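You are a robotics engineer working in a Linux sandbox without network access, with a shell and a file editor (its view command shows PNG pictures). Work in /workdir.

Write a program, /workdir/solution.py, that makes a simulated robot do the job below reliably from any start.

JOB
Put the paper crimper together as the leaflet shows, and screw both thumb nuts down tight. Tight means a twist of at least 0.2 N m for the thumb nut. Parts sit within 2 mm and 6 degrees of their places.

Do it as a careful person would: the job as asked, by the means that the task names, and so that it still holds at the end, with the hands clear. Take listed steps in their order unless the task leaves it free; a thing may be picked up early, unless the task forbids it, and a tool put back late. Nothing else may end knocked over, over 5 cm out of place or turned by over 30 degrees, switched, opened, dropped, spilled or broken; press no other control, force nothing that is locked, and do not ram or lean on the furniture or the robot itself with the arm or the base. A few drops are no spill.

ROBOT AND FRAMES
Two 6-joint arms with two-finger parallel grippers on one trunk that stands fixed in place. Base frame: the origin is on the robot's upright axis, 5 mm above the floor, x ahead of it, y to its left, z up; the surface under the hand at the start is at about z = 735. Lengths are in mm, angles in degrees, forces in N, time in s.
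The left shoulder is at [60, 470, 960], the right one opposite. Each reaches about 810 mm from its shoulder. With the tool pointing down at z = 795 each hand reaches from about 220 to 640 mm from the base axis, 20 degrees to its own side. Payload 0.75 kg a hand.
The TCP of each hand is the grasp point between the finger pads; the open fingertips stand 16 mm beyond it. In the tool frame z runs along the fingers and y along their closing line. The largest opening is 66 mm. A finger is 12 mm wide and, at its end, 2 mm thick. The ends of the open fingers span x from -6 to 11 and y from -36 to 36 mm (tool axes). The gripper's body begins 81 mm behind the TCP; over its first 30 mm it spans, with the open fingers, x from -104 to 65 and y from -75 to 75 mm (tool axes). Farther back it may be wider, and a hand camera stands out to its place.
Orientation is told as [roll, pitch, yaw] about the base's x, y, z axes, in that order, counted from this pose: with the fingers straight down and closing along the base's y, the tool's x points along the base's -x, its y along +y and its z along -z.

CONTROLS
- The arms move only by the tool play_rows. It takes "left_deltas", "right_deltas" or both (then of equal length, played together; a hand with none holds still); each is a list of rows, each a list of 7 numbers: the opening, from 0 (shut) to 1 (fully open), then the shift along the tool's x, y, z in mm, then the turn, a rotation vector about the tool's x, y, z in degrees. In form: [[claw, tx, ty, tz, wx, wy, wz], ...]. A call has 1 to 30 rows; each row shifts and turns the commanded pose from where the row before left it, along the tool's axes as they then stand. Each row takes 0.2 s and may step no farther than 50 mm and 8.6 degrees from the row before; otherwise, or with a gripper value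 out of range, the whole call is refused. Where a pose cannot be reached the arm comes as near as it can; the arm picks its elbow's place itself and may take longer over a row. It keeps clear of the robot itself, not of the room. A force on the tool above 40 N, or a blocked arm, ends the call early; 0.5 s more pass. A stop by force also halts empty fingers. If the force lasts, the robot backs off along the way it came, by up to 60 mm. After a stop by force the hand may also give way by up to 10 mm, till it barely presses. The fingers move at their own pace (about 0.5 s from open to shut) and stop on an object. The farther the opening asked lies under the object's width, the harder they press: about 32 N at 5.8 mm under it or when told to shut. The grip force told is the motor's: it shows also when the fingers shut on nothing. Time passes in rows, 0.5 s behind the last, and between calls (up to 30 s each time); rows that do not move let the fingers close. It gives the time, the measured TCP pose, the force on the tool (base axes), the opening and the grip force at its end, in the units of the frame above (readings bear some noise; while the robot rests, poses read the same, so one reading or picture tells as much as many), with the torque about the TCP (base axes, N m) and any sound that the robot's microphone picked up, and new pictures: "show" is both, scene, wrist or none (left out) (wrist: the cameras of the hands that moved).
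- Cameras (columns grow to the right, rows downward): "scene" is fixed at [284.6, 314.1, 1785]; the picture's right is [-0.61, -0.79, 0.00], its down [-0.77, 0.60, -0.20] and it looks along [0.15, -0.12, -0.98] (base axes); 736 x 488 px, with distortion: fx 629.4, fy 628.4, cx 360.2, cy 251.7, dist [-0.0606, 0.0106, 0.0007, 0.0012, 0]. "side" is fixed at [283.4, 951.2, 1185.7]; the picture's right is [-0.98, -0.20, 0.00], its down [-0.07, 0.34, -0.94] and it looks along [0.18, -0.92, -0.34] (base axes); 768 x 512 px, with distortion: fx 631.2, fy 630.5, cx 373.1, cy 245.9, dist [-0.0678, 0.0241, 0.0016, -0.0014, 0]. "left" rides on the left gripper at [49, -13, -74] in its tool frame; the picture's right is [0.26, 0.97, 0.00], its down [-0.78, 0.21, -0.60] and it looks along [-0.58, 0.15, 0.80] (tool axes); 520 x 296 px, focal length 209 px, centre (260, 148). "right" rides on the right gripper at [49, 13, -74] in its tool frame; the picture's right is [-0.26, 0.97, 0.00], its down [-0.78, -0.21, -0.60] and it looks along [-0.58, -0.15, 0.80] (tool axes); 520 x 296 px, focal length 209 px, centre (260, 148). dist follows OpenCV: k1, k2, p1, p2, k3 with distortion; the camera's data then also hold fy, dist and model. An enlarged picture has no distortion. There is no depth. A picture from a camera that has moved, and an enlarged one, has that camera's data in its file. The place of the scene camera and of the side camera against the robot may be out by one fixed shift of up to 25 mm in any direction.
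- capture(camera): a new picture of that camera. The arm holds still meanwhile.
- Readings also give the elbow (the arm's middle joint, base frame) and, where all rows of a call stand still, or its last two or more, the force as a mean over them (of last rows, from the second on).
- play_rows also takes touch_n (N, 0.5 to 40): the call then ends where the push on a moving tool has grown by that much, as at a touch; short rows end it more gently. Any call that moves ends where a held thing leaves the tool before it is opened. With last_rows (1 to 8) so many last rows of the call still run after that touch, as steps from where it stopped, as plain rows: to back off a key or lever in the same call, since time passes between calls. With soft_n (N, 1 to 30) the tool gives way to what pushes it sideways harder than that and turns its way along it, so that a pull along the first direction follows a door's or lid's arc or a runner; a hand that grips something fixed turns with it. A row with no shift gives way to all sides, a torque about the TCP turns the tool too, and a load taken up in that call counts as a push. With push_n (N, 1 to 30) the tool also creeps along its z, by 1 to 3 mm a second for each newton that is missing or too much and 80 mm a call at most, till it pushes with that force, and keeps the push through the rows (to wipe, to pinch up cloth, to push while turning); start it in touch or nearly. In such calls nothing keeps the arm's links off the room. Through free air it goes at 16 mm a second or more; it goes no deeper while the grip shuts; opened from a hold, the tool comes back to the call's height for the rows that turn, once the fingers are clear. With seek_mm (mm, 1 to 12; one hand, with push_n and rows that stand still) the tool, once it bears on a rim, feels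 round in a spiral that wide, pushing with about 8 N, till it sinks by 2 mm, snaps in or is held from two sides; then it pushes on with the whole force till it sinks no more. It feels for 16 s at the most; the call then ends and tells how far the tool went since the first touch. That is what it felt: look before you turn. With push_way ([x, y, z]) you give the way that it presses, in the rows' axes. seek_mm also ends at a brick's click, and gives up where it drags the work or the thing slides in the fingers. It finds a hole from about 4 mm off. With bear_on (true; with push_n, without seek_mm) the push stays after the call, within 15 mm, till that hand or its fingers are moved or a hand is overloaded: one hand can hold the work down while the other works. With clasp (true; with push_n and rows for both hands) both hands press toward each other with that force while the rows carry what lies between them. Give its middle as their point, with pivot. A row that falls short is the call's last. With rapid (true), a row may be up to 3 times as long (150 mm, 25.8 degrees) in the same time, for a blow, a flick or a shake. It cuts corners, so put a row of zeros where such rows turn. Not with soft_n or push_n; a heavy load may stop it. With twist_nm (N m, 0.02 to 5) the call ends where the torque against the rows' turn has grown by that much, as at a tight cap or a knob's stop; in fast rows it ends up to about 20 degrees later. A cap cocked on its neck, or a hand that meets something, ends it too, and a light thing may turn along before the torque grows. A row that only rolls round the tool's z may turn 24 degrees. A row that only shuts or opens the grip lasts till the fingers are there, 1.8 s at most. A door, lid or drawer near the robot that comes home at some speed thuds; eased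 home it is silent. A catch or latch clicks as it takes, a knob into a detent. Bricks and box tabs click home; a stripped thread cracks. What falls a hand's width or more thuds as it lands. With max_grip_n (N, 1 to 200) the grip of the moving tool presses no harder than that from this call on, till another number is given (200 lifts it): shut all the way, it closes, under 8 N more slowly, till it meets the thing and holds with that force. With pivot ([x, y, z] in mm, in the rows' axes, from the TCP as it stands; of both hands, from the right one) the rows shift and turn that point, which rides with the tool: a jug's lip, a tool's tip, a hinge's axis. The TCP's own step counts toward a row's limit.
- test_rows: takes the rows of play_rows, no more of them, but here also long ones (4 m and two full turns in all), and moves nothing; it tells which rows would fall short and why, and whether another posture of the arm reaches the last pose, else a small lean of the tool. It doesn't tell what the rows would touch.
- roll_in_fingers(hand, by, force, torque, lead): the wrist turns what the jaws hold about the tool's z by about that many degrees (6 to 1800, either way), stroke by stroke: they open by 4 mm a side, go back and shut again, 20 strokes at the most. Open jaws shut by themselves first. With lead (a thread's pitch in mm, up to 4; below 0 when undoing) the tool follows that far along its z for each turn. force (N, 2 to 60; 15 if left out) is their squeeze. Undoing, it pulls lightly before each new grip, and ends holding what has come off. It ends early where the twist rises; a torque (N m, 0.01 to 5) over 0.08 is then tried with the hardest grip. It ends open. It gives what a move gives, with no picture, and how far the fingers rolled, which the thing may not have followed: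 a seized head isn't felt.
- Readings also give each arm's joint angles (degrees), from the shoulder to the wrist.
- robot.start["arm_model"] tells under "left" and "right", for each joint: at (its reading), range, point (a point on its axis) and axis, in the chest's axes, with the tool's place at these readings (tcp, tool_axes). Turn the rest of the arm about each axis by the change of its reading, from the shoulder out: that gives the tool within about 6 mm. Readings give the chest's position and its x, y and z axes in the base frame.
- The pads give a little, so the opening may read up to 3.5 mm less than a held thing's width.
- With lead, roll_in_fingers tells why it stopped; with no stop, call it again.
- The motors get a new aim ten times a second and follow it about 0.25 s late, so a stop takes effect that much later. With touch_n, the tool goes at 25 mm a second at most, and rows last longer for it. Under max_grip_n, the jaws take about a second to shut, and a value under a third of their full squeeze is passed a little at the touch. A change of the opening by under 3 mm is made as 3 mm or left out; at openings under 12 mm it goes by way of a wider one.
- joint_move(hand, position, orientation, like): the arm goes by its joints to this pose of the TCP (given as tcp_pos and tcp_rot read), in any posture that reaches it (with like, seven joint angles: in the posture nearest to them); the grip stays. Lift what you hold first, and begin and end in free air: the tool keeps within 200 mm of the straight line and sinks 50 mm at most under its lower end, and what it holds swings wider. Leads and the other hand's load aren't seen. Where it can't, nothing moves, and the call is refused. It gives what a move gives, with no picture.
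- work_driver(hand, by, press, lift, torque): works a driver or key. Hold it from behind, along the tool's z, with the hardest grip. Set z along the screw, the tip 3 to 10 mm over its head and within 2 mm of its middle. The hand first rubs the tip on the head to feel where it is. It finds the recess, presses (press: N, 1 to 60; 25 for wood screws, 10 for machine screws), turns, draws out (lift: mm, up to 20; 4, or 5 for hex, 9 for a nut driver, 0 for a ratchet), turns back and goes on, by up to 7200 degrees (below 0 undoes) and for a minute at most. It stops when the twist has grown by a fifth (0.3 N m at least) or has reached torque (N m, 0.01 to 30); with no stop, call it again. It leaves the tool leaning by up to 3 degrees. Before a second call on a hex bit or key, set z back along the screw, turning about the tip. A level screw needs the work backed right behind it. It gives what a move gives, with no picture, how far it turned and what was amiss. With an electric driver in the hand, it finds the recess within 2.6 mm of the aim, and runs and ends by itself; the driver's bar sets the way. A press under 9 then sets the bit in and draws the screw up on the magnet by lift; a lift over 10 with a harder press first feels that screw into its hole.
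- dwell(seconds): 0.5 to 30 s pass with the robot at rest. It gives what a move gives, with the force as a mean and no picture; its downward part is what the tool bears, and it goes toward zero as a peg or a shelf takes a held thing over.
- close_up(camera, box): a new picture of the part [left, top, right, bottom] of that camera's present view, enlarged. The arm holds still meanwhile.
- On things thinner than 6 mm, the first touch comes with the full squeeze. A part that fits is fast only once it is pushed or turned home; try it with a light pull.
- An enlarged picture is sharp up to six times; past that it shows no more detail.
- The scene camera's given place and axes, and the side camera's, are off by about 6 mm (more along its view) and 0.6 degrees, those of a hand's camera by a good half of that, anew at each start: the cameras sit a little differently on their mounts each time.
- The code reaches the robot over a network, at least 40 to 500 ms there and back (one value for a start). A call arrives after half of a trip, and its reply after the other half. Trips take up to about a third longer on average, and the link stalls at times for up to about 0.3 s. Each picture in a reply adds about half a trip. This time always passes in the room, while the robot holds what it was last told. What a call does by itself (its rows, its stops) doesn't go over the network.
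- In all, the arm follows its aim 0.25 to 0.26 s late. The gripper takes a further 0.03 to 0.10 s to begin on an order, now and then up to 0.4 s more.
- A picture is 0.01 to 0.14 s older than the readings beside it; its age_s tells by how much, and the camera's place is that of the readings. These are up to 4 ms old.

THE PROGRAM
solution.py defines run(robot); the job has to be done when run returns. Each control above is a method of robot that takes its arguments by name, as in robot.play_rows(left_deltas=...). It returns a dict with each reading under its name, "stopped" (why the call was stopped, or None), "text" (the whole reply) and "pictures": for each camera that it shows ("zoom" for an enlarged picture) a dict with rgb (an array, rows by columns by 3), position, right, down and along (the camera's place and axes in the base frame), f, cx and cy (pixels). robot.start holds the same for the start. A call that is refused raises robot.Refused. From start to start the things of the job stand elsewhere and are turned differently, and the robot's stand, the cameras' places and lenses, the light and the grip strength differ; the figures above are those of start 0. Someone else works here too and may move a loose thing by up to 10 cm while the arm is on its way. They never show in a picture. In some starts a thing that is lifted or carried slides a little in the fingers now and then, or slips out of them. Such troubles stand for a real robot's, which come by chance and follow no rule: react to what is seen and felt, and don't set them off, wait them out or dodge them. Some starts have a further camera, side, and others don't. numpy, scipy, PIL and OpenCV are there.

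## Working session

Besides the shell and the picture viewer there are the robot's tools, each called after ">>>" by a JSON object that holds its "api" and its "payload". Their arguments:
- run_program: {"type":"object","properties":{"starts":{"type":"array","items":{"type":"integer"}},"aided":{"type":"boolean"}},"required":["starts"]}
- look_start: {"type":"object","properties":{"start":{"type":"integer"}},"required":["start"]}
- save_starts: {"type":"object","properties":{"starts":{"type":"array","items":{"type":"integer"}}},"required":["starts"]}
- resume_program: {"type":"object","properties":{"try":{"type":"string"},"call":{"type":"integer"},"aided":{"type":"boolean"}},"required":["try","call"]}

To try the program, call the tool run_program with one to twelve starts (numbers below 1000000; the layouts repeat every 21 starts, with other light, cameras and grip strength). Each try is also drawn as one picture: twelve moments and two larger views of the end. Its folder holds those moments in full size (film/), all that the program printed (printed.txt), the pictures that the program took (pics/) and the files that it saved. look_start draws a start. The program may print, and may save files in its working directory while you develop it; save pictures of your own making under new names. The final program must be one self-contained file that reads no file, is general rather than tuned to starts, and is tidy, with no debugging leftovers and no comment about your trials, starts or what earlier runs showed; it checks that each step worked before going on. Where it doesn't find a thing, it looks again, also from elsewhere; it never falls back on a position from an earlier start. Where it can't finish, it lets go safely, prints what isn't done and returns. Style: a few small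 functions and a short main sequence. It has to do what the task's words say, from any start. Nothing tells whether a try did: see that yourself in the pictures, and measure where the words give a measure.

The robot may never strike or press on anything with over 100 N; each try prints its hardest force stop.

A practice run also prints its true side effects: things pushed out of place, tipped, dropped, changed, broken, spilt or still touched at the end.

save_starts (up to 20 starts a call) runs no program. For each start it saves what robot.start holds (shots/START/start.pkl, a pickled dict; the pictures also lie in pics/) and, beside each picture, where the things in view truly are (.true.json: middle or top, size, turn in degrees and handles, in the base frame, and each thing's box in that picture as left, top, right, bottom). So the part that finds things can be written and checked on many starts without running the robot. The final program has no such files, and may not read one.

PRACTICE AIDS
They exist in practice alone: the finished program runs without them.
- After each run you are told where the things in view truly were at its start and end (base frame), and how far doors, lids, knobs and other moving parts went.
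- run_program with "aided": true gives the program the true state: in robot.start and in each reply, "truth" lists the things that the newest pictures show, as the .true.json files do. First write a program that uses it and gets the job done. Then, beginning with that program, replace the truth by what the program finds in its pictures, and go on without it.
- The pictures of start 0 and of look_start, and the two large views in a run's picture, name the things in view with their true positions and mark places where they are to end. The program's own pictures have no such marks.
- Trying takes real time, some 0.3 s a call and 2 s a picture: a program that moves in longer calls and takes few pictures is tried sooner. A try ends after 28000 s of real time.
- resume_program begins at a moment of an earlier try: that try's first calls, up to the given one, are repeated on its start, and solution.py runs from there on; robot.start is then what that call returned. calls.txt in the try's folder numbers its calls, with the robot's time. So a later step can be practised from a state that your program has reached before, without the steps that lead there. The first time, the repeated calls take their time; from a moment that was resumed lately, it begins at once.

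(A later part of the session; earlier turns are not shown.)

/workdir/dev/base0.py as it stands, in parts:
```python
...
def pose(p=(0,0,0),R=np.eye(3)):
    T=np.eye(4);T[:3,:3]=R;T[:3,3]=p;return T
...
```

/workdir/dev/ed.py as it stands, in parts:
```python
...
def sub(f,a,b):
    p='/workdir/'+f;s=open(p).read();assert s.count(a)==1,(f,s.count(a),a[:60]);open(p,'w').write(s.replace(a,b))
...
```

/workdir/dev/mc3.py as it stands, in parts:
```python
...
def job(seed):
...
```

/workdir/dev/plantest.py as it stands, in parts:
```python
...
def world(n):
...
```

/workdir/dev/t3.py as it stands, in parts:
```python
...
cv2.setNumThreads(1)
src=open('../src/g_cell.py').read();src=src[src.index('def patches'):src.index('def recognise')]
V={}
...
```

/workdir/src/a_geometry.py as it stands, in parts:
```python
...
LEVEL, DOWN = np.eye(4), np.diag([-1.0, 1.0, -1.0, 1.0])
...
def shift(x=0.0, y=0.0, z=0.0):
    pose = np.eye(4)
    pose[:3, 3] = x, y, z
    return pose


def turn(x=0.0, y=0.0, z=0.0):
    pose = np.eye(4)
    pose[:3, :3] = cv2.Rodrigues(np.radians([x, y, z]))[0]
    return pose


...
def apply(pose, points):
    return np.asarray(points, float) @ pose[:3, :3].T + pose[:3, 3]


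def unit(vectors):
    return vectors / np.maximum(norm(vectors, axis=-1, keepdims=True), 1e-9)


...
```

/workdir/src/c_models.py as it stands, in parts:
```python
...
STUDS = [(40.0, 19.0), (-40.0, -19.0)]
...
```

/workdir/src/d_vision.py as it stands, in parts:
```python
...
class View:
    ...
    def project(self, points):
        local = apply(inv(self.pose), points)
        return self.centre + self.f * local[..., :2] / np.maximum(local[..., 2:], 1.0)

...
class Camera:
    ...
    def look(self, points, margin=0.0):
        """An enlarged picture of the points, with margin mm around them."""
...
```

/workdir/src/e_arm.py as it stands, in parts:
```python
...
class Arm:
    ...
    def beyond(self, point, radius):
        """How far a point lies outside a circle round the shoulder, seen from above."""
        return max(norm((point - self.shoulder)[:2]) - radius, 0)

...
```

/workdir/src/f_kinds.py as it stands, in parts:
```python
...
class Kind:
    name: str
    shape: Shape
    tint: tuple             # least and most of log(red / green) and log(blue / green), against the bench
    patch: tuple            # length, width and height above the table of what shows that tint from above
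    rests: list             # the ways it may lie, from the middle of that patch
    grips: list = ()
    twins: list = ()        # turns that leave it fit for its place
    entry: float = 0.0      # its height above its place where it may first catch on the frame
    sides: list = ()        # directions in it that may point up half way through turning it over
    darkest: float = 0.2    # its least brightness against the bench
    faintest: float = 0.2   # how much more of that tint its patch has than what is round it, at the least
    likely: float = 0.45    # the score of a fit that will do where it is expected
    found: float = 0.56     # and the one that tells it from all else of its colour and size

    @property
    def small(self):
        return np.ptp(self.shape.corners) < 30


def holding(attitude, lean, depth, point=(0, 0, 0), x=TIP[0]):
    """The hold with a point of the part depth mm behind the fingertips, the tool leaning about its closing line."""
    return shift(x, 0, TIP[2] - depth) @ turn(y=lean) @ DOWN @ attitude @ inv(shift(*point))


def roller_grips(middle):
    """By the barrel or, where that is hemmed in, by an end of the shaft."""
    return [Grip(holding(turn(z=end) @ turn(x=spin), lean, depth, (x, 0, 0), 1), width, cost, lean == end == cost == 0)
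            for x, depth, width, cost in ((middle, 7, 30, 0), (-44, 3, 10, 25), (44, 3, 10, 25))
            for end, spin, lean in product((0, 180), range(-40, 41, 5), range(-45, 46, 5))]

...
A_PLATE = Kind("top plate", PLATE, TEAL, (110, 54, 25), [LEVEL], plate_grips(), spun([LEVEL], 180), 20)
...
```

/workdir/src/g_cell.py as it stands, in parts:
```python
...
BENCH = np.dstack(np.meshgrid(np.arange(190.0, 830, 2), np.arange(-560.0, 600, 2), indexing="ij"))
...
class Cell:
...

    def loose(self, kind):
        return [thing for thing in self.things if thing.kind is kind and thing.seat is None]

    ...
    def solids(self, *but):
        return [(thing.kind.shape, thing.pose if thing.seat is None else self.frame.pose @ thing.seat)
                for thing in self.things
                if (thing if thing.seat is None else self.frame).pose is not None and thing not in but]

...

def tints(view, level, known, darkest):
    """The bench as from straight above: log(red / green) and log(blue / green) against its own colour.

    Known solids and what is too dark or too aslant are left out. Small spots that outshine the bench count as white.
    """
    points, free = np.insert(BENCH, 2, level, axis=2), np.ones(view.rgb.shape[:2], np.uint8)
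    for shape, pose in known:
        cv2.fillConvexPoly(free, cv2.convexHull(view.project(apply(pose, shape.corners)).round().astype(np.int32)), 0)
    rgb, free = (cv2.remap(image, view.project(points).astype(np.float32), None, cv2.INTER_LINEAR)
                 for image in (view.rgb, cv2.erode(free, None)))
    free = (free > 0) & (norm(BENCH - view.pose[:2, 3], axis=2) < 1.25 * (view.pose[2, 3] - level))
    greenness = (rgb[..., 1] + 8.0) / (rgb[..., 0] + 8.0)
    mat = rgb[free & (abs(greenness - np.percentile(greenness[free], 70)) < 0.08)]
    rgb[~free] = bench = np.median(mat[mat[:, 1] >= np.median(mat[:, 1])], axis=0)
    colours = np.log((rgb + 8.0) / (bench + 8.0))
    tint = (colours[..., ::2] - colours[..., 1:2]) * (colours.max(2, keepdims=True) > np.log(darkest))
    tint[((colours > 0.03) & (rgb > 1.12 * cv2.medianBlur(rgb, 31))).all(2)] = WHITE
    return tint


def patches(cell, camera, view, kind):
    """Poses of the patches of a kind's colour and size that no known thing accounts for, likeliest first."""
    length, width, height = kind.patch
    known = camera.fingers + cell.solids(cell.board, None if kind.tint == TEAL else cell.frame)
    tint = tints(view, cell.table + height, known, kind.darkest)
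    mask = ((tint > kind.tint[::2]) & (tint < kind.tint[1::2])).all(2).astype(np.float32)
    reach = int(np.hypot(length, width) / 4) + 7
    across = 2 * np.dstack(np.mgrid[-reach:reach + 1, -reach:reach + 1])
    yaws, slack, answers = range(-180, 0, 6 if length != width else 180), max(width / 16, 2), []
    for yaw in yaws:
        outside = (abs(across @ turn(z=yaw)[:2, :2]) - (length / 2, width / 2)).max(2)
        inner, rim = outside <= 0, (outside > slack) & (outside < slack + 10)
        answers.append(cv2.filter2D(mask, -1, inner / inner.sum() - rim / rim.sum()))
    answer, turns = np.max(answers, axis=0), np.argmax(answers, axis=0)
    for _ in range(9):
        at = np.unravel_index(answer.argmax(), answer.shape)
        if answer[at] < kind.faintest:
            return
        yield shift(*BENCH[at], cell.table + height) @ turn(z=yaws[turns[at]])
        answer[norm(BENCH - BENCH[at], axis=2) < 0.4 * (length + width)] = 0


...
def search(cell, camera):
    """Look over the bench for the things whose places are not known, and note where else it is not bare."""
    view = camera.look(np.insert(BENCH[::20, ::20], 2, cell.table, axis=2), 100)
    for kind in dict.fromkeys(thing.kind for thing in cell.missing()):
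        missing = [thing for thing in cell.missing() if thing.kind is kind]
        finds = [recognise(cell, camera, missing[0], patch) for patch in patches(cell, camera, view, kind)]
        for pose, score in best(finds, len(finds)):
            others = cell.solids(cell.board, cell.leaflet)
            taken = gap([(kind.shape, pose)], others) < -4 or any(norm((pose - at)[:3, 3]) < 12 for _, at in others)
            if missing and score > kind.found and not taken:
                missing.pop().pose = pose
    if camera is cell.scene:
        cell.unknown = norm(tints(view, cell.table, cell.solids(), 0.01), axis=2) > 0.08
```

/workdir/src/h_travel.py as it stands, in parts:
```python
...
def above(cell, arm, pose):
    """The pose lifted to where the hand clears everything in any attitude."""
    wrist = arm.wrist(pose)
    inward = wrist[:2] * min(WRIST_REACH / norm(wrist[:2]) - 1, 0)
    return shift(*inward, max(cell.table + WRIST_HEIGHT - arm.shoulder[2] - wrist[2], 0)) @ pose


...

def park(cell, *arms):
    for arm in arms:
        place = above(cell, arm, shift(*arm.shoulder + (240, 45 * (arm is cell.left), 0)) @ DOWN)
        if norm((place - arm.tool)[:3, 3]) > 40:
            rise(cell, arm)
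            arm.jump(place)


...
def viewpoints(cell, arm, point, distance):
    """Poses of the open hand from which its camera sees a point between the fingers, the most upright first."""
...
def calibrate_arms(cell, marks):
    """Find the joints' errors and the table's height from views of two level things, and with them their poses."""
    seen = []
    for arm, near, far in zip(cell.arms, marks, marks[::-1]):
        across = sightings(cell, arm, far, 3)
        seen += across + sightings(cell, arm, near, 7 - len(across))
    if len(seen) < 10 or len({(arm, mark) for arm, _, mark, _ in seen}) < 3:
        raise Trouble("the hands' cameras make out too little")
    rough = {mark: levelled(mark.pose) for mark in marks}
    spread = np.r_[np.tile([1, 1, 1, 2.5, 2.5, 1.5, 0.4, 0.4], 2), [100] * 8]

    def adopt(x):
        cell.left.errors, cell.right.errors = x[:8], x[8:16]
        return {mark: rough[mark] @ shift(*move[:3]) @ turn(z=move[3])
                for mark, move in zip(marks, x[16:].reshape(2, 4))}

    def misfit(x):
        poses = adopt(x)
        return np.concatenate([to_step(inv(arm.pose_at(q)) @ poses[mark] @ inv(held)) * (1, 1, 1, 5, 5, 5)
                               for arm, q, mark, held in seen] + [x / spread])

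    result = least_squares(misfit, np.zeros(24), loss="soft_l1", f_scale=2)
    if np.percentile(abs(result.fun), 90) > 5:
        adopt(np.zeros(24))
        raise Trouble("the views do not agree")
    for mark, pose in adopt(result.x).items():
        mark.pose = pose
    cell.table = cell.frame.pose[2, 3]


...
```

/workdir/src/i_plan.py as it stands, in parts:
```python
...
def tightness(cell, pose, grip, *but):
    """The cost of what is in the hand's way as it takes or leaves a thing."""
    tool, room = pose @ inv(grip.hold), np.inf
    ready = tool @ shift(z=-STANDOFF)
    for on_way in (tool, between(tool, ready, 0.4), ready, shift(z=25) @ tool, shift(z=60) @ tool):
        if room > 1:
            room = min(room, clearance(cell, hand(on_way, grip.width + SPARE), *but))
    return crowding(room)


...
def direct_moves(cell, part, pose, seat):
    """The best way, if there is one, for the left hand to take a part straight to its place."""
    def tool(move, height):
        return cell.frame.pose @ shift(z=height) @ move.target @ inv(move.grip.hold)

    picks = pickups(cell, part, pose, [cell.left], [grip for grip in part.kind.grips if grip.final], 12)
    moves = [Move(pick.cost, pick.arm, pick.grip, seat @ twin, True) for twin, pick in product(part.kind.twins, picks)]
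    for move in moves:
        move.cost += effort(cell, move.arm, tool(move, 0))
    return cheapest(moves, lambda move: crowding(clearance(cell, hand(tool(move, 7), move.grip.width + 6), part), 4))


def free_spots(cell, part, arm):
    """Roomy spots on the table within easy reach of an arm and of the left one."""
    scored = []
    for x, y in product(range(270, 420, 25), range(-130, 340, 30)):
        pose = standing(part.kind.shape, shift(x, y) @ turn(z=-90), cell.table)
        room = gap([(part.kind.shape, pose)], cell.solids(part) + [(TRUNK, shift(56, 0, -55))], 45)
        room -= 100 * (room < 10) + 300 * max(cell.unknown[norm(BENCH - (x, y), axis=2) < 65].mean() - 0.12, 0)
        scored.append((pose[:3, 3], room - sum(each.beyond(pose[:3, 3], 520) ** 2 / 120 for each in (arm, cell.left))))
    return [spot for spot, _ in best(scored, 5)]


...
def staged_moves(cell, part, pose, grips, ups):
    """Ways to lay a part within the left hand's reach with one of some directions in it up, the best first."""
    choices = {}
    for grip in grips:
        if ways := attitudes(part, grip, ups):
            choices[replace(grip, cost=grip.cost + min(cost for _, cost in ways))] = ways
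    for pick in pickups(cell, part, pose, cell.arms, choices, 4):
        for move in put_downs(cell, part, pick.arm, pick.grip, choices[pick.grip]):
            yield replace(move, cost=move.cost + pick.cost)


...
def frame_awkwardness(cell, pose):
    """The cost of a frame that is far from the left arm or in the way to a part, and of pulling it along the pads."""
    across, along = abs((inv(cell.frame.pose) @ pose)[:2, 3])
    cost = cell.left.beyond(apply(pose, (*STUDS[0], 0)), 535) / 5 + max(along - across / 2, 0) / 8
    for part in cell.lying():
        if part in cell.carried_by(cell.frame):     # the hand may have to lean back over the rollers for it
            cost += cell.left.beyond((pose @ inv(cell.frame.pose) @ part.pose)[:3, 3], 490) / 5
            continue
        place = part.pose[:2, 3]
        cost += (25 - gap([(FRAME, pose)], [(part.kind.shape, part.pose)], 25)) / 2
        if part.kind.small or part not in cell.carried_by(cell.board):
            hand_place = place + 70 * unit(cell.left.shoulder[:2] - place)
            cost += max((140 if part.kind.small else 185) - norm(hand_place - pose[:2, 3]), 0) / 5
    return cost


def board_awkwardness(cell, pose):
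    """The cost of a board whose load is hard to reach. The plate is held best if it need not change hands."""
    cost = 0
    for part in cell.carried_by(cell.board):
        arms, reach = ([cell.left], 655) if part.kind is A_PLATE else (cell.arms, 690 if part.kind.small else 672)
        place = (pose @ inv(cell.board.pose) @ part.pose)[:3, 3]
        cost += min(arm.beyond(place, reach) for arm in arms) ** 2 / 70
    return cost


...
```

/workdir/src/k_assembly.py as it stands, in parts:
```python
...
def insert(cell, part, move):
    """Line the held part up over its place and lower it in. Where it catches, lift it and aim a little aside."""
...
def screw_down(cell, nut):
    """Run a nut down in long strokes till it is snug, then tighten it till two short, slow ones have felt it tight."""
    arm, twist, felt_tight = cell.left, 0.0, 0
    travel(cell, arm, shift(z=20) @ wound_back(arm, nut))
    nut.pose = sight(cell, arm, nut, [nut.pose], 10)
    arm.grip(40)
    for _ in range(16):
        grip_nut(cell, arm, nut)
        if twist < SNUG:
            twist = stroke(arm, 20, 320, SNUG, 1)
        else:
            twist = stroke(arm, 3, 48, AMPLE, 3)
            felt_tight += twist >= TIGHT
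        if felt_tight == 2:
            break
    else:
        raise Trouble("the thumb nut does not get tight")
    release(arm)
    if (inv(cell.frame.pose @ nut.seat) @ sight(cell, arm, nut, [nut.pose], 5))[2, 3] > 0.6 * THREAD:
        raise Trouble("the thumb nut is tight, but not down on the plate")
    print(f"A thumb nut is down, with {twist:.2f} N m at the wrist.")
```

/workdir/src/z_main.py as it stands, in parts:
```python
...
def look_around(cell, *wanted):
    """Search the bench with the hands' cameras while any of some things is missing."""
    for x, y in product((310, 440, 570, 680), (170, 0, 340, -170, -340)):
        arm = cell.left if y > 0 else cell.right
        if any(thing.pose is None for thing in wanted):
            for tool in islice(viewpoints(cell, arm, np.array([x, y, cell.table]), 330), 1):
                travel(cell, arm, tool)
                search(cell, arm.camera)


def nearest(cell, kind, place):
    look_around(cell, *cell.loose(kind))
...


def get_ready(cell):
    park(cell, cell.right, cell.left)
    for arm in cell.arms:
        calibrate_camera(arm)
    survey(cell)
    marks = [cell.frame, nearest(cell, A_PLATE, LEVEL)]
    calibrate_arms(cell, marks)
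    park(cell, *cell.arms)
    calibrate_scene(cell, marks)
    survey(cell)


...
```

View /workdir/v/a.png

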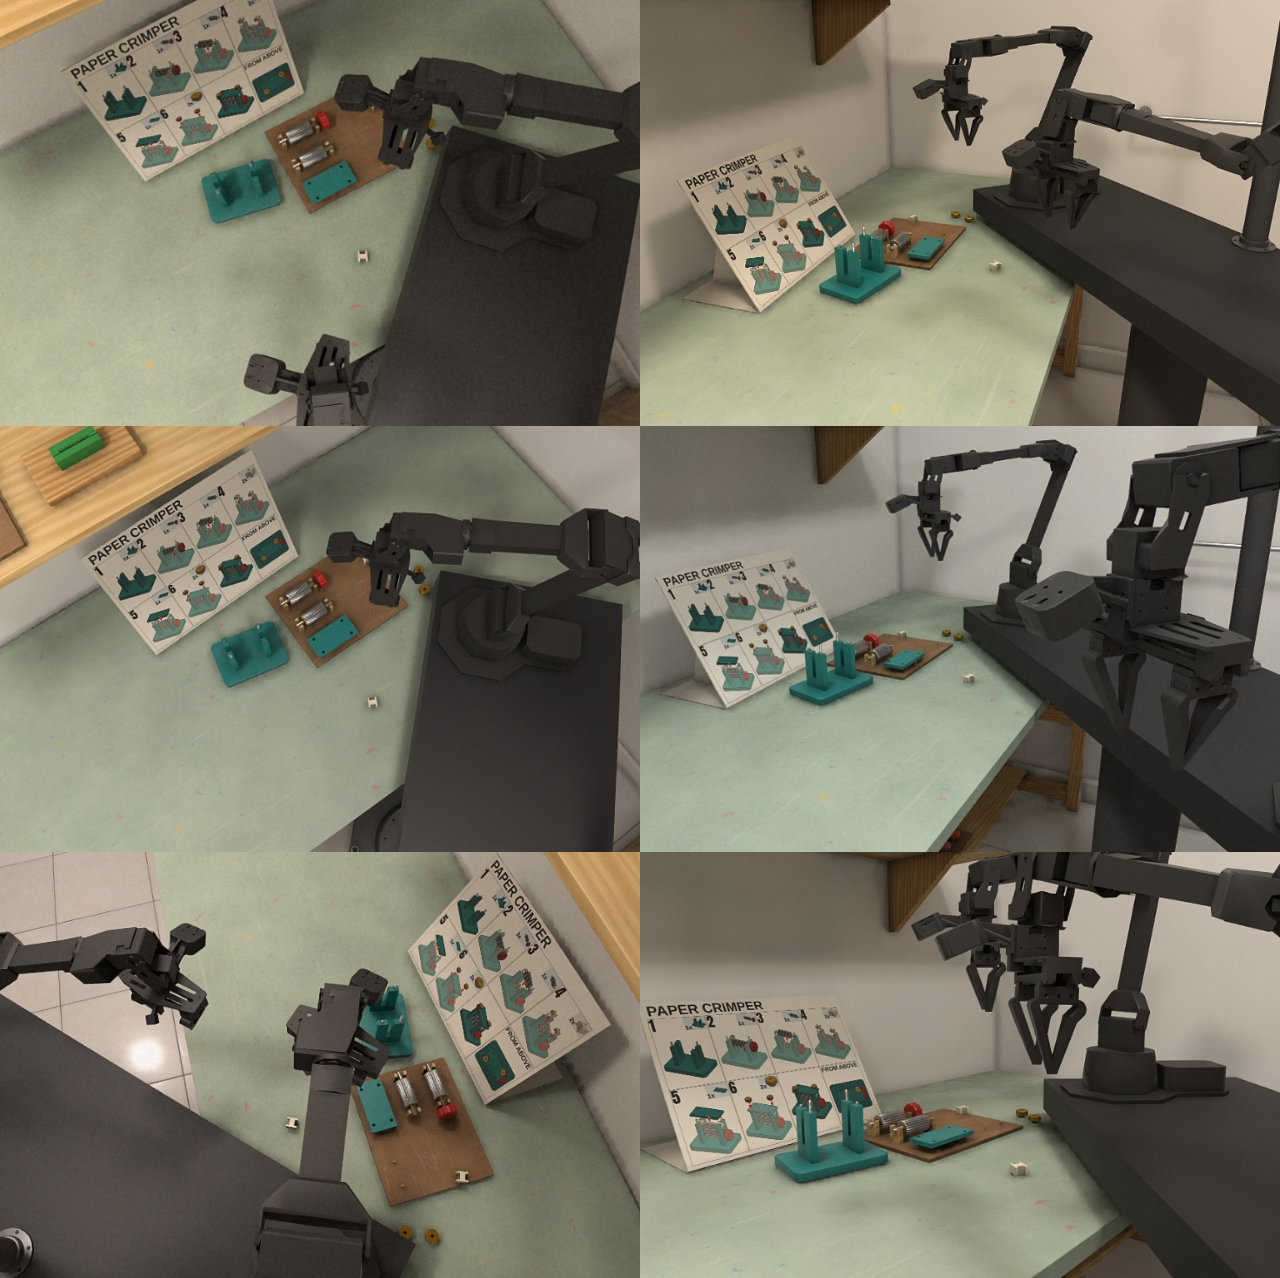

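```bash
cd /workdir && python - <<'E'
import sys;sys.path.insert(0,'dev')
from ed import *
g='src/g_cell.py'
sub(g,'''    def loose(self, kind):''','''    @property
    def lead(self):
        """The arm that puts the parts in. The other one, if it takes part, brings them within its reach."""
        return self.arms[0]

    @property
    def aside(self):
        """How far the work lies from the middle of the robot."""
        return np.array([0, -300 * (self.lead is self.right)])

    @property
    def bench(self):
        return BENCH + self.aside

    def loose(self, kind):''')
sub(g,'def tints(view, level, known, darkest):','def tints(view, spots, level, known, darkest):')
sub(g,'np.insert(BENCH, 2, level, axis=2)','np.insert(spots, 2, level, axis=2)')
sub(g,'norm(BENCH - view.pose[:2, 3], axis=2)','norm(spots - view.pose[:2, 3], axis=2)')
sub(g,'tints(view, cell.table + height,','tints(view, cell.bench, cell.table + height,')
sub(g,'shift(*BENCH[at], cell','shift(*cell.bench[at], cell')
sub(g,'''    view = camera.look(np.insert(BENCH[::20, ::20], 2, cell.table, axis=2), 100)
''','''    top = np.insert(cell.bench, 2, cell.table, axis=2)
    view = camera.look(top[::20, ::20], 100)
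''')
sub(g,'''        cell.unknown = norm(tints(view, cell.table, cell.solids(), 0.01), axis=2) > 0.08''',
'''        unseen = (abs(view.project(top) / view.size - 0.5) > 0.5).any(2)
        cell.unknown = unseen | (norm(tints(view, cell.bench, cell.table, cell.solids(), 0.01), axis=2) > 0.08)''')
h='src/h_travel.py'
sub(h,'''def park(cell, *arms):
    for arm in arms:
        place = above(cell, arm, shift(*arm.shoulder + (240, 45 * (arm is cell.left), 0)) @ DOWN)
''','''def park(cell, *arms):
    """Fold arms up where they hide nothing from the scene camera."""
    for arm in arms:
        fold = shift(240, 45) if arm is cell.left else turn(z=90 * (arm is cell.lead)) @ shift(240)
        place = above(cell, arm, shift(*arm.shoulder) @ fold @ DOWN)
''')
sub(h,'''    if len(seen) < 10 or len({(arm, mark) for arm, _, mark, _ in seen}) < 3:''','''    if len(seen) < 5 * len(cell.arms) or len({(arm, mark) for arm, _, mark, _ in seen}) <= len(cell.arms):''')
i='src/i_plan.py'
sub(i,'for the left hand to take','for the leading hand to take')
sub(i,'pose, [cell.left], [grip','pose, [cell.lead], [grip')
sub(i,'an arm and of the left one','an arm and of the leading one')
sub(i,'''    scored = []
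    for x, y in product(range(270, 420, 25), range(-130, 340, 30)):
''','''    scored = []
    for x, y in product(range(270, 420, 25), np.arange(-130, 340, 30) * np.sign(cell.lead.shoulder[1])):
''')
sub(i,'''        room -= 100 * (room < 10) + 300 * max(cell.unknown[norm(BENCH - (x, y), axis=2) < 65].mean() - 0.12, 0)
''','''        near, around = (cell.unknown[norm(cell.bench - (x, y), axis=2) < radius].mean() for radius in (65, 140))
        room -= 100 * (room < 10) + 300 * max(near - 0.12, 0) + 30 * max(around - 0.12, 0)
''')
sub(i,'for each in (arm, cell.left)','for each in (arm, cell.lead)')
sub(i,"within the left hand's reach","within the leading hand's reach")
sub(i,'far from the left arm or in the way to a part, and of pulling it along the pads','far from its arm or in the way to a part, and of pulling it along the pads')
sub(i,'''    cost = cell.left.beyond(apply(pose, (*STUDS[0], 0)), 535) / 5 + max(along - across / 2, 0) / 8
''','''    cost = max(cell.lead.beyond(apply(pose, (*stud, 0)), 535) for stud in STUDS) / 5 + max(along - across / 2, 0) / 8
''')
sub(i,'cost += cell.left.beyond(','cost += cell.lead.beyond(')
sub(i,'unit(cell.left.shoulder','unit(cell.lead.shoulder')
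sub(i,'([cell.left], 655)','([cell.lead], 655)')
sub('src/j_handling.py','(arm is cell.left)','(arm is cell.lead)')
sub('src/k_assembly.py','= cell.left, 0.0, 0','= cell.lead, 0.0, 0')
z='src/z_main.py'
sub(z,'''    for x, y in product((310, 440, 570, 680), (170, 0, 340, -170, -340)):
        arm = cell.left if y > 0 else cell.right
        if any(thing.pose is None for thing in wanted):
            for tool in islice(viewpoints(cell, arm, np.array([x, y, cell.table]), 330), 1):
''','''    for place in product((310, 440, 570, 680), (170, 0, 340, -170, -340)):
        spot = np.r_[place + cell.aside, cell.table]
        arm = min(cell.arms[::-1], key=lambda arm: arm.beyond(spot, 0))
        behind = cell.leaflet.pose is not None and apply(inv(cell.leaflet.pose), spot)[1] > 90
        if any(thing.pose is None for thing in wanted) and not behind:
            for tool in islice(viewpoints(cell, arm, spot, 330), 1):
''')
sub(z,'''    marks = [cell.frame, nearest(cell, A_PLATE, LEVEL)]
''','''    marks = [cell.frame, nearest(cell, A_PLATE, LEVEL)]
    lead, other = sorted((cell.left, cell.right), key=lambda arm: arm.beyond(cell.frame.pose[:3, 3], 0))
    cell.arms = [lead] if all(other.beyond(mark.pose[:3, 3], 790) for mark in marks) else [lead, other]
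''')
sub('dev/plantest.py','''    return c
if __name__''','''    if c.frame.pose[1,3]<-200: c.arms=[c.right]
    return c
if __name__''')
E
grep -n "cell.left\|self.left" src/*.py | cut -c1-150; cd dev; cat > t388.py <<'E'
from mc3 import *
import mc3
def mk(n):
    c=world(n);c.log='';return c,''
mc3.make=mk
for n in map(int,sys.argv[1:]): job(n)
E
timeout 500 python t388.py 388 2015 4 | sed 's/np.int64//g'
```

```text
src/g_cell.py:20:        self.arms = self.left, self.right = Arm(robot, "left"), Arm(robot, "right")
src/g_cell.py:43:        return [thing for thing in self.things if thing.pose is None and thing not in (self.left.load, self.right.load)]
src/h_travel.py:22:        fold = shift(240, 45) if arm is cell.left else turn(z=90 * (arm is cell.lead)) @ shift(240)
src/h_travel.py:30:    park(cell, cell.right if arm is cell.left else cell.left)
src/h_travel.py:125:        cell.left.errors, cell.right.errors = x[:8], x[8:16]
src/z_main.py:38:    park(cell, cell.right, cell.left)
src/z_main.py:43:    lead, other = sorted((cell.left, cell.right), key=lambda arm: arm.beyond(cell.frame.pose[:3, 3], 0))Traceback (most recent call last):
  File "/workdir/dev/t388.py", line 6, in <module>
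    for n in map(int,sys.argv[1:]): job(n)
                                    ~~~^^^
  File "/workdir/dev/mc3.py", line 29, in job
    if min(V[0]+V[1],V[2]+V[3])<9 or V[1]+V[2]<4: bad+=f'VIEWS{V} '
                     ~^^^
IndexError: list index out of range
```

```bash
cd /workdir; ls; ls bak; wc -l src/*.py; diff -rq src bak/src_064
```

```text
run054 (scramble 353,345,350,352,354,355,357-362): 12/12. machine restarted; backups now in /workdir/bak
solution.py = FINAL build (bak/final_055.py); run055 = final series
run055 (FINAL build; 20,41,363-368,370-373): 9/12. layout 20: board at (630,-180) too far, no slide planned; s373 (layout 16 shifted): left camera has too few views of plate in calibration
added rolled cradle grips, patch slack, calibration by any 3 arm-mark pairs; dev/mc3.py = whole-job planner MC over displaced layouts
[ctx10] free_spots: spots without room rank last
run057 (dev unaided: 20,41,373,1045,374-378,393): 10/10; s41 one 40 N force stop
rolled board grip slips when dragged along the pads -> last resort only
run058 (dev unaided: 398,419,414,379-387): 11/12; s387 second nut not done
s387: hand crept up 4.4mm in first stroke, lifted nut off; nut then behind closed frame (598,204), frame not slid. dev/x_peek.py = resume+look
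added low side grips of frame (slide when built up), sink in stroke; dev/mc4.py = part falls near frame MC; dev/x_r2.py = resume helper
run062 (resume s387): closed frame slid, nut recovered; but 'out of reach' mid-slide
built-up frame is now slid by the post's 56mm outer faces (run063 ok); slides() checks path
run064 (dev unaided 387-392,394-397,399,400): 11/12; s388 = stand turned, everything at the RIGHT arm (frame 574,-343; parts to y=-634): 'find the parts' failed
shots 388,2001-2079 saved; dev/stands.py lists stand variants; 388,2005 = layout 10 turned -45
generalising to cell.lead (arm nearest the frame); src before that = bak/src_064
__pycache__
ana0.py
bak
build.py
dev
mont.py
pics
runs
shots
solution.py
src
src_old
start0
v
final_055.py
src_054
src_057
src_064
   74 src/a_geometry.py
  100 src/b_shapes.py
   79 src/c_models.py
  172 src/d_vision.py
  130 src/e_arm.py
  105 src/f_kinds.py
  164 src/g_cell.py
  158 src/h_travel.py
  223 src/i_plan.py
   88 src/j_handling.py
  145 src/k_assembly.py
  145 src/z_main.py
 1583 total
Files src/g_cell.py and bak/src_064/g_cell.py differ
Files src/h_travel.py and bak/src_064/h_travel.py differ
Files src/i_plan.py and bak/src_064/i_plan.py differ
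Files src/j_handling.py and bak/src_064/j_handling.py differ
Files src/k_assembly.py and bak/src_064/k_assembly.py differ
Files src/z_main.py and bak/src_064/z_main.py differ
```

```bash
cd /workdir; diff -ru bak/src_064 src; cat dev/t388.py; sed -n 1,80p dev/mc3.py
```

```text
diff -ru bak/src_064/g_cell.py src/g_cell.py
--- bak/src_064/g_cell.py	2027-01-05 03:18:16.204239466 +0000
+++ src/g_cell.py	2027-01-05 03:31:29.949574217 +0000
@@ -22,6 +22,20 @@
         self.leaflet, self.frame, self.board = self.things[:3]
         self.empty_spots, self.unknown = [], np.zeros(BENCH.shape[:2], bool)
 
+    @property
+    def lead(self):
+        """The arm that puts the parts in. The other one, if it takes part, brings them within its reach."""
+        return self.arms[0]
+
+    @property
+    def aside(self):
+        """How far the work lies from the middle of the robot."""
+        return np.array([0, -300 * (self.lead is self.right)])
+
+    @property
+    def bench(self):
+        return BENCH + self.aside
+
     def loose(self, kind):
         return [thing for thing in self.things if thing.kind is kind and thing.seat is None]
 
@@ -72,17 +86,17 @@
         return rest
 
 
-def tints(view, level, known, darkest):
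+def tints(view, spots, level, known, darkest):
     """The bench as from straight above: log(red / green) and log(blue / green) against its own colour.
 
     Known solids and what is too dark or too aslant are left out. Small spots that outshine the bench count as white.
     """
-    points, free = np.insert(BENCH, 2, level, axis=2), np.ones(view.rgb.shape[:2], np.uint8)
+    points, free = np.insert(spots, 2, level, axis=2), np.ones(view.rgb.shape[:2], np.uint8)
     for shape, pose in known:
         cv2.fillConvexPoly(free, cv2.convexHull(view.project(apply(pose, shape.corners)).round().astype(np.int32)), 0)
     rgb, free = (cv2.remap(image, view.project(points).astype(np.float32), None, cv2.INTER_LINEAR)
                  for image in (view.rgb, cv2.erode(free, None)))
-    free = (free > 0) & (norm(BENCH - view.pose[:2, 3], axis=2) < 1.25 * (view.pose[2, 3] - level))
+    free = (free > 0) & (norm(spots - view.pose[:2, 3], axis=2) < 1.25 * (view.pose[2, 3] - level))
     greenness = (rgb[..., 1] + 8.0) / (rgb[..., 0] + 8.0)
     mat = rgb[free & (abs(greenness - np.percentile(greenness[free], 70)) < 0.08)]
     rgb[~free] = bench = np.median(mat[mat[:, 1] >= np.median(mat[:, 1])], axis=0)
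@@ -96,7 +110,7 @@
     """Poses of the patches of a kind's colour and size that no known thing accounts for, likeliest first."""
     length, width, height = kind.patch
     known = camera.fingers + cell.solids(cell.board, None if kind.tint == TEAL else cell.frame)
-    tint = tints(view, cell.table + height, known, kind.darkest)
+    tint = tints(view, cell.bench, cell.table + height, known, kind.darkest)
     mask = ((tint > kind.tint[::2]) & (tint < kind.tint[1::2])).all(2).astype(np.float32)
     reach = int(np.hypot(length, width) / 4) + 7
     across = 2 * np.dstack(np.mgrid[-reach:reach + 1, -reach:reach + 1])
@@ -110,7 +124,7 @@
         at = np.unravel_index(answer.argmax(), answer.shape)
         if answer[at] < kind.faintest:
             return
-        yield shift(*BENCH[at], cell.table + height) @ turn(z=yaws[turns[at]])
+        yield shift(*cell.bench[at], cell.table + height) @ turn(z=yaws[turns[at]])
         answer[norm(BENCH - BENCH[at], axis=2) < 0.4 * (length + width)] = 0
 
 
@@ -135,7 +149,8 @@
 
 def search(cell, camera):
     """Look over the bench for the things whose places are not known, and note where else it is not bare."""
-    view = camera.look(np.insert(BENCH[::20, ::20], 2, cell.table, axis=2), 100)
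+    top = np.insert(cell.bench, 2, cell.table, axis=2)
+    view = camera.look(top[::20, ::20], 100)
     for kind in dict.fromkeys(thing.kind for thing in cell.missing()):
         missing = [thing for thing in cell.missing() if thing.kind is kind]
         finds = [recognise(cell, camera, missing[0], patch) for patch in patches(cell, camera, view, kind)]
@@ -145,4 +160,5 @@
             if missing and score > kind.found and not taken:
                 missing.pop().pose = pose
     if camera is cell.scene:
-        cell.unknown = norm(tints(view, cell.table, cell.solids(), 0.01), axis=2) > 0.08
+        unseen = (abs(view.project(top) / view.size - 0.5) > 0.5).any(2)
+        cell.unknown = unseen | (norm(tints(view, cell.bench, cell.table, cell.solids(), 0.01), axis=2) > 0.08)
diff -ru bak/src_064/h_travel.py src/h_travel.py
--- bak/src_064/h_travel.py	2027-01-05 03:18:16.205016557 +0000
+++ src/h_travel.py	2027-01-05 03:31:29.949709507 +0000
@@ -17,8 +17,10 @@
 
 
 def park(cell, *arms):
+    """Fold arms up where they hide nothing from the scene camera."""
     for arm in arms:
-        place = above(cell, arm, shift(*arm.shoulder + (240, 45 * (arm is cell.left), 0)) @ DOWN)
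+        fold = shift(240, 45) if arm is cell.left else turn(z=90 * (arm is cell.lead)) @ shift(240)
+        place = above(cell, arm, shift(*arm.shoulder) @ fold @ DOWN)
         if norm((place - arm.tool)[:3, 3]) > 40:
             rise(cell, arm)
             arm.jump(place)
@@ -114,7 +116,7 @@
     for arm, near, far in zip(cell.arms, marks, marks[::-1]):
         across = sightings(cell, arm, far, 3)
         seen += across + sightings(cell, arm, near, 7 - len(across))
-    if len(seen) < 10 or len({(arm, mark) for arm, _, mark, _ in seen}) < 3:
+    if len(seen) < 5 * len(cell.arms) or len({(arm, mark) for arm, _, mark, _ in seen}) <= len(cell.arms):
         raise Trouble("the hands' cameras make out too little")
     rough = {mark: levelled(mark.pose) for mark in marks}
     spread = np.r_[np.tile([1, 1, 1, 2.5, 2.5, 1.5, 0.4, 0.4], 2), [100] * 8]
diff -ru bak/src_064/i_plan.py src/i_plan.py
--- bak/src_064/i_plan.py	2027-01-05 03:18:16.204980017 +0000
+++ src/i_plan.py	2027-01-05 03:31:29.950382107 +0000
@@ -62,11 +62,11 @@
 
 
 def direct_moves(cell, part, pose, seat):
-    """The best way, if there is one, for the left hand to take a part straight to its place."""
+    """The best way, if there is one, for the leading hand to take a part straight to its place."""
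     def tool(move, height):
         return cell.frame.pose @ shift(z=height) @ move.target @ inv(move.grip.hold)
 
-    picks = pickups(cell, part, pose, [cell.left], [grip for grip in part.kind.grips if grip.final], 12)
+    picks = pickups(cell, part, pose, [cell.lead], [grip for grip in part.kind.grips if grip.final], 12)
     moves = [Move(pick.cost, pick.arm, pick.grip, seat @ twin, True) for twin, pick in product(part.kind.twins, picks)]
     for move in moves:
         move.cost += effort(cell, move.arm, tool(move, 0))
@@ -74,13 +74,14 @@
 
 
 def free_spots(cell, part, arm):
-    """Roomy spots on the table within easy reach of an arm and of the left one."""
+    """Roomy spots on the table within easy reach of an arm and of the leading one."""
     scored = []
-    for x, y in product(range(270, 420, 25), range(-130, 340, 30)):
+    for x, y in product(range(270, 420, 25), np.arange(-130, 340, 30) * np.sign(cell.lead.shoulder[1])):
         pose = standing(part.kind.shape, shift(x, y) @ turn(z=-90), cell.table)
         room = gap([(part.kind.shape, pose)], cell.solids(part) + [(TRUNK, shift(56, 0, -55))], 45)
-        room -= 100 * (room < 10) + 300 * max(cell.unknown[norm(BENCH - (x, y), axis=2) < 65].mean() - 0.12, 0)
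-        scored.append((pose[:3, 3], room - sum(each.beyond(pose[:3, 3], 520) ** 2 / 120 for each in (arm, cell.left))))
+        near, around = (cell.unknown[norm(cell.bench - (x, y), axis=2) < radius].mean() for radius in (65, 140))
+        room -= 100 * (room < 10) + 300 * max(near - 0.12, 0) + 30 * max(around - 0.12, 0)
+        scored.append((pose[:3, 3], room - sum(each.beyond(pose[:3, 3], 520) ** 2 / 120 for each in (arm, cell.lead))))
     return [spot for spot, _ in best(scored, 5)]
 
 
@@ -116,7 +117,7 @@
 
 
 def staged_moves(cell, part, pose, grips, ups):
-    """Ways to lay a part within the left hand's reach with one of some directions in it up, the best first."""
+    """Ways to lay a part within the leading hand's reach with one of some directions in it up, the best first."""
     choices = {}
     for grip in grips:
         if ways := attitudes(part, grip, ups):
@@ -178,17 +179,17 @@
 
 
 def frame_awkwardness(cell, pose):
-    """The cost of a frame that is far from the left arm or in the way to a part, and of pulling it along the pads."""
+    """The cost of a frame that is far from its arm or in the way to a part, and of pulling it along the pads."""
     across, along = abs((inv(cell.frame.pose) @ pose)[:2, 3])
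-    cost = cell.left.beyond(apply(pose, (*STUDS[0], 0)), 535) / 5 + max(along - across / 2, 0) / 8
+    cost = max(cell.lead.beyond(apply(pose, (*stud, 0)), 535) for stud in STUDS) / 5 + max(along - across / 2, 0) / 8
     for part in cell.lying():
         if part in cell.carried_by(cell.frame):     # the hand may have to lean back over the rollers for it
-            cost += cell.left.beyond((pose @ inv(cell.frame.pose) @ part.pose)[:3, 3], 490) / 5
+            cost += cell.lead.beyond((pose @ inv(cell.frame.pose) @ part.pose)[:3, 3], 490) / 5
             continue
         place = part.pose[:2, 3]
         cost += (25 - gap([(FRAME, pose)], [(part.kind.shape, part.pose)], 25)) / 2
         if part.kind.small or part not in cell.carried_by(cell.board):
-            hand_place = place + 70 * unit(cell.left.shoulder[:2] - place)
+            hand_place = place + 70 * unit(cell.lead.shoulder[:2] - place)
             cost += max((140 if part.kind.small else 185) - norm(hand_place - pose[:2, 3]), 0) / 5
     return cost
 
@@ -197,7 +198,7 @@
     """The cost of a board whose load is hard to reach. The plate is held best if it need not change hands."""
     cost = 0
     for part in cell.carried_by(cell.board):
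-        arms, reach = ([cell.left], 655) if part.kind is A_PLATE else (cell.arms, 690 if part.kind.small else 672)
+        arms, reach = ([cell.lead], 655) if part.kind is A_PLATE else (cell.arms, 690 if part.kind.small else 672)
         place = (pose @ inv(cell.board.pose) @ part.pose)[:3, 3]
         cost += min(arm.beyond(place, reach) for arm in arms) ** 2 / 70
     return cost
diff -ru bak/src_064/j_handling.py src/j_handling.py
--- bak/src_064/j_handling.py	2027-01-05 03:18:16.203535746 +0000
+++ src/j_handling.py	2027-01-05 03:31:29.950475797 +0000
@@ -5,7 +5,7 @@
     kind, middle = thing.kind, apply(thing.pose, np.mean(thing.kind.shape.bounds, axis=0))
     rank = 1 + cell.misses_at(thing.pose)
     for distance in max(170, 70 + kind.patch[0]) + np.array([0, 50, 100]):
-        if views := [((arm, tool), -tool[2, 2] + 0.15 * (arm is cell.left)) for arm in cell.arms
+        if views := [((arm, tool), -tool[2, 2] + 0.15 * (arm is cell.lead)) for arm in cell.arms
                      for tool in list(islice(viewpoints(cell, arm, middle, distance), rank))[-1:]]:
             break
     else:
diff -ru bak/src_064/k_assembly.py src/k_assembly.py
--- bak/src_064/k_assembly.py	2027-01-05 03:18:16.205046057 +0000
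+++ src/k_assembly.py	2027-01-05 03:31:29.951795748 +0000
@@ -124,7 +124,7 @@
 
 def screw_down(cell, nut):
     """Run a nut down in long strokes till it is snug, then tighten it till two short, slow ones have felt it tight."""
-    arm, twist, felt_tight = cell.left, 0.0, 0
+    arm, twist, felt_tight = cell.lead, 0.0, 0
     travel(cell, arm, shift(z=20) @ wound_back(arm, nut))
     nut.pose = sight(cell, arm, nut, [nut.pose], 10)
     arm.grip(40)
diff -ru bak/src_064/z_main.py src/z_main.py
--- bak/src_064/z_main.py	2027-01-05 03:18:16.202864585 +0000
+++ src/z_main.py	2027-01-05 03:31:29.951956638 +0000
@@ -17,10 +17,12 @@
 
 def look_around(cell, *wanted):
     """Search the bench with the hands' cameras while any of some things is missing."""
-    for x, y in product((310, 440, 570, 680), (170, 0, 340, -170, -340)):
-        arm = cell.left if y > 0 else cell.right
-        if any(thing.pose is None for thing in wanted):
-            for tool in islice(viewpoints(cell, arm, np.array([x, y, cell.table]), 330), 1):
+    for place in product((310, 440, 570, 680), (170, 0, 340, -170, -340)):
+        spot = np.r_[place + cell.aside, cell.table]
+        arm = min(cell.arms[::-1], key=lambda arm: arm.beyond(spot, 0))
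+        behind = cell.leaflet.pose is not None and apply(inv(cell.leaflet.pose), spot)[1] > 90
+        if any(thing.pose is None for thing in wanted) and not behind:
+            for tool in islice(viewpoints(cell, arm, spot, 330), 1):
                 travel(cell, arm, tool)
                 search(cell, arm.camera)
 
@@ -38,6 +40,8 @@
         calibrate_camera(arm)
     survey(cell)
     marks = [cell.frame, nearest(cell, A_PLATE, LEVEL)]
+    lead, other = sorted((cell.left, cell.right), key=lambda arm: arm.beyond(cell.frame.pose[:3, 3], 0))
+    cell.arms = [lead] if all(other.beyond(mark.pose[:3, 3], 790) for mark in marks) else [lead, other]
     calibrate_arms(cell, marks)
     park(cell, *cell.arms)
     calibrate_scene(cell, marks)
from mc3 import *
import mc3
def mk(n):
    c=world(n);c.log='';return c,''
mc3.make=mk
for n in map(int,sys.argv[1:]): job(n)
# whole-job planner Monte Carlo over displaced layouts
import os;os.environ['OPENBLAS_NUM_THREADS']='1'
from plantest import *
import lib
from multiprocessing import Pool
cv2.setNumThreads(1)
def drag_(c,th,way):
    m=slides(c,th,way)[0];c.log+=f'{th.kind.name[0]}{way[:2,3].round().astype(int)}{m.arm.name[0]}{m.grip.width} ';load=c.carried_by(th);p0=th.pose;d=unit(way[:3,3])
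    for x in load:
        if x.seat is None: x.pose=way@x.pose
    for s in np.linspace(0,1,30):
        th.pose=between(LEVEL,way,s)@p0
        for x in c.lying():
            if x not in load:
                while gap([(th.kind.shape,th.pose)],[(x.kind.shape,x.pose)])<-2: x.pose=shift(*2*d)@x.pose
lib.drag=drag_;lib.survey=lambda c:None;lib.travel=lambda *a:None;lib.sight=lambda c,a,th,g,*k,**kw:g[0]
def make(seed):
    r=np.random.default_rng(seed);n=seed%21;c=world(n);c.log=''
    if seed<21: return c,''
    P=[t.pose for t in c.things]
    for _ in range(500):
        b=r.uniform((490,-240),(640,60));yaw=r.normal(0,6);D=shift(*b)@turn(z=yaw)@shift(*-c.board.pose[:2,3])
        if all(min(a.beyond((D@p)[:3,3],715 if t.kind.small else 740) for a in c.arms)==0 and (D@p)[0,3]>240 for t,p in zip(c.things[1:],P[1:])) and (D@P[1])[0,3]<640: break
    for t in c.things: t.pose=D@t.pose
    return c,f'B{b.round()} {heading(c.board.pose[:,0]):.0f} F{c.frame.pose[:2,3].round()} {heading(c.frame.pose[:,0]):.0f}'
def job(seed):
    c,info=make(seed);t0=time.time();bad=''
    V=[sum(t[2,3]>c.table+165 for d in(220,270) for t in viewpoints(c,a,apply(th.pose,np.mean(th.kind.shape.bounds,axis=0)),d)) for a in c.arms for th in(c.frame,c.loose(A_PLATE)[0])]
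    if min(V[0]+V[1],V[2]+V[3])<9 or V[1]+V[2]<4: bad+=f'VIEWS{V} '
    for kind,seat in STEPS:
        for again in range(3):
            try:
                draw_near(c);part=min(c.loose(kind),key=lambda p:norm((p.pose-c.frame.pose@seat)[:3,3]));c.log+='|'+kind.name.split()[-1][0]
                for _ in range(7):
                    examine(c,part);m=plan(c,part,seat);c.log+=f'{m.arm.name[0].upper()}{m.cost:.0f} '
                    if m.final: break
                    part.pose=c.landed(part,m.target)
                else: raise Trouble('loop')
                break
            except Trouble as e: err=str(e);c.log+='! '
        else: bad+=err+f' {part.pose[:2,3].round()}';break
        part.seat=m.target;part.pose=c.frame.pose@m.target
        if kind is A_NUT:
            w=wound_back(c.left,part)
            if not c.left.reaches(w,shift(z=26)@w,above(c,c.left,w)): bad+='SCREW '
            if min(gap(hand(w@turn(z=z),40),[(LEAFLET,c.leaflet.pose)],30) for z in range(0,330,30))<10: bad+='LEAF '
    print('BAD' if bad else 'ok',seed,seed%21,info,bad,c.log,f'{time.time()-t0:.0f}s',flush=True)
if __name__=='__main__': Pool(2).map(job,eval(sys.argv[1]),1)
```

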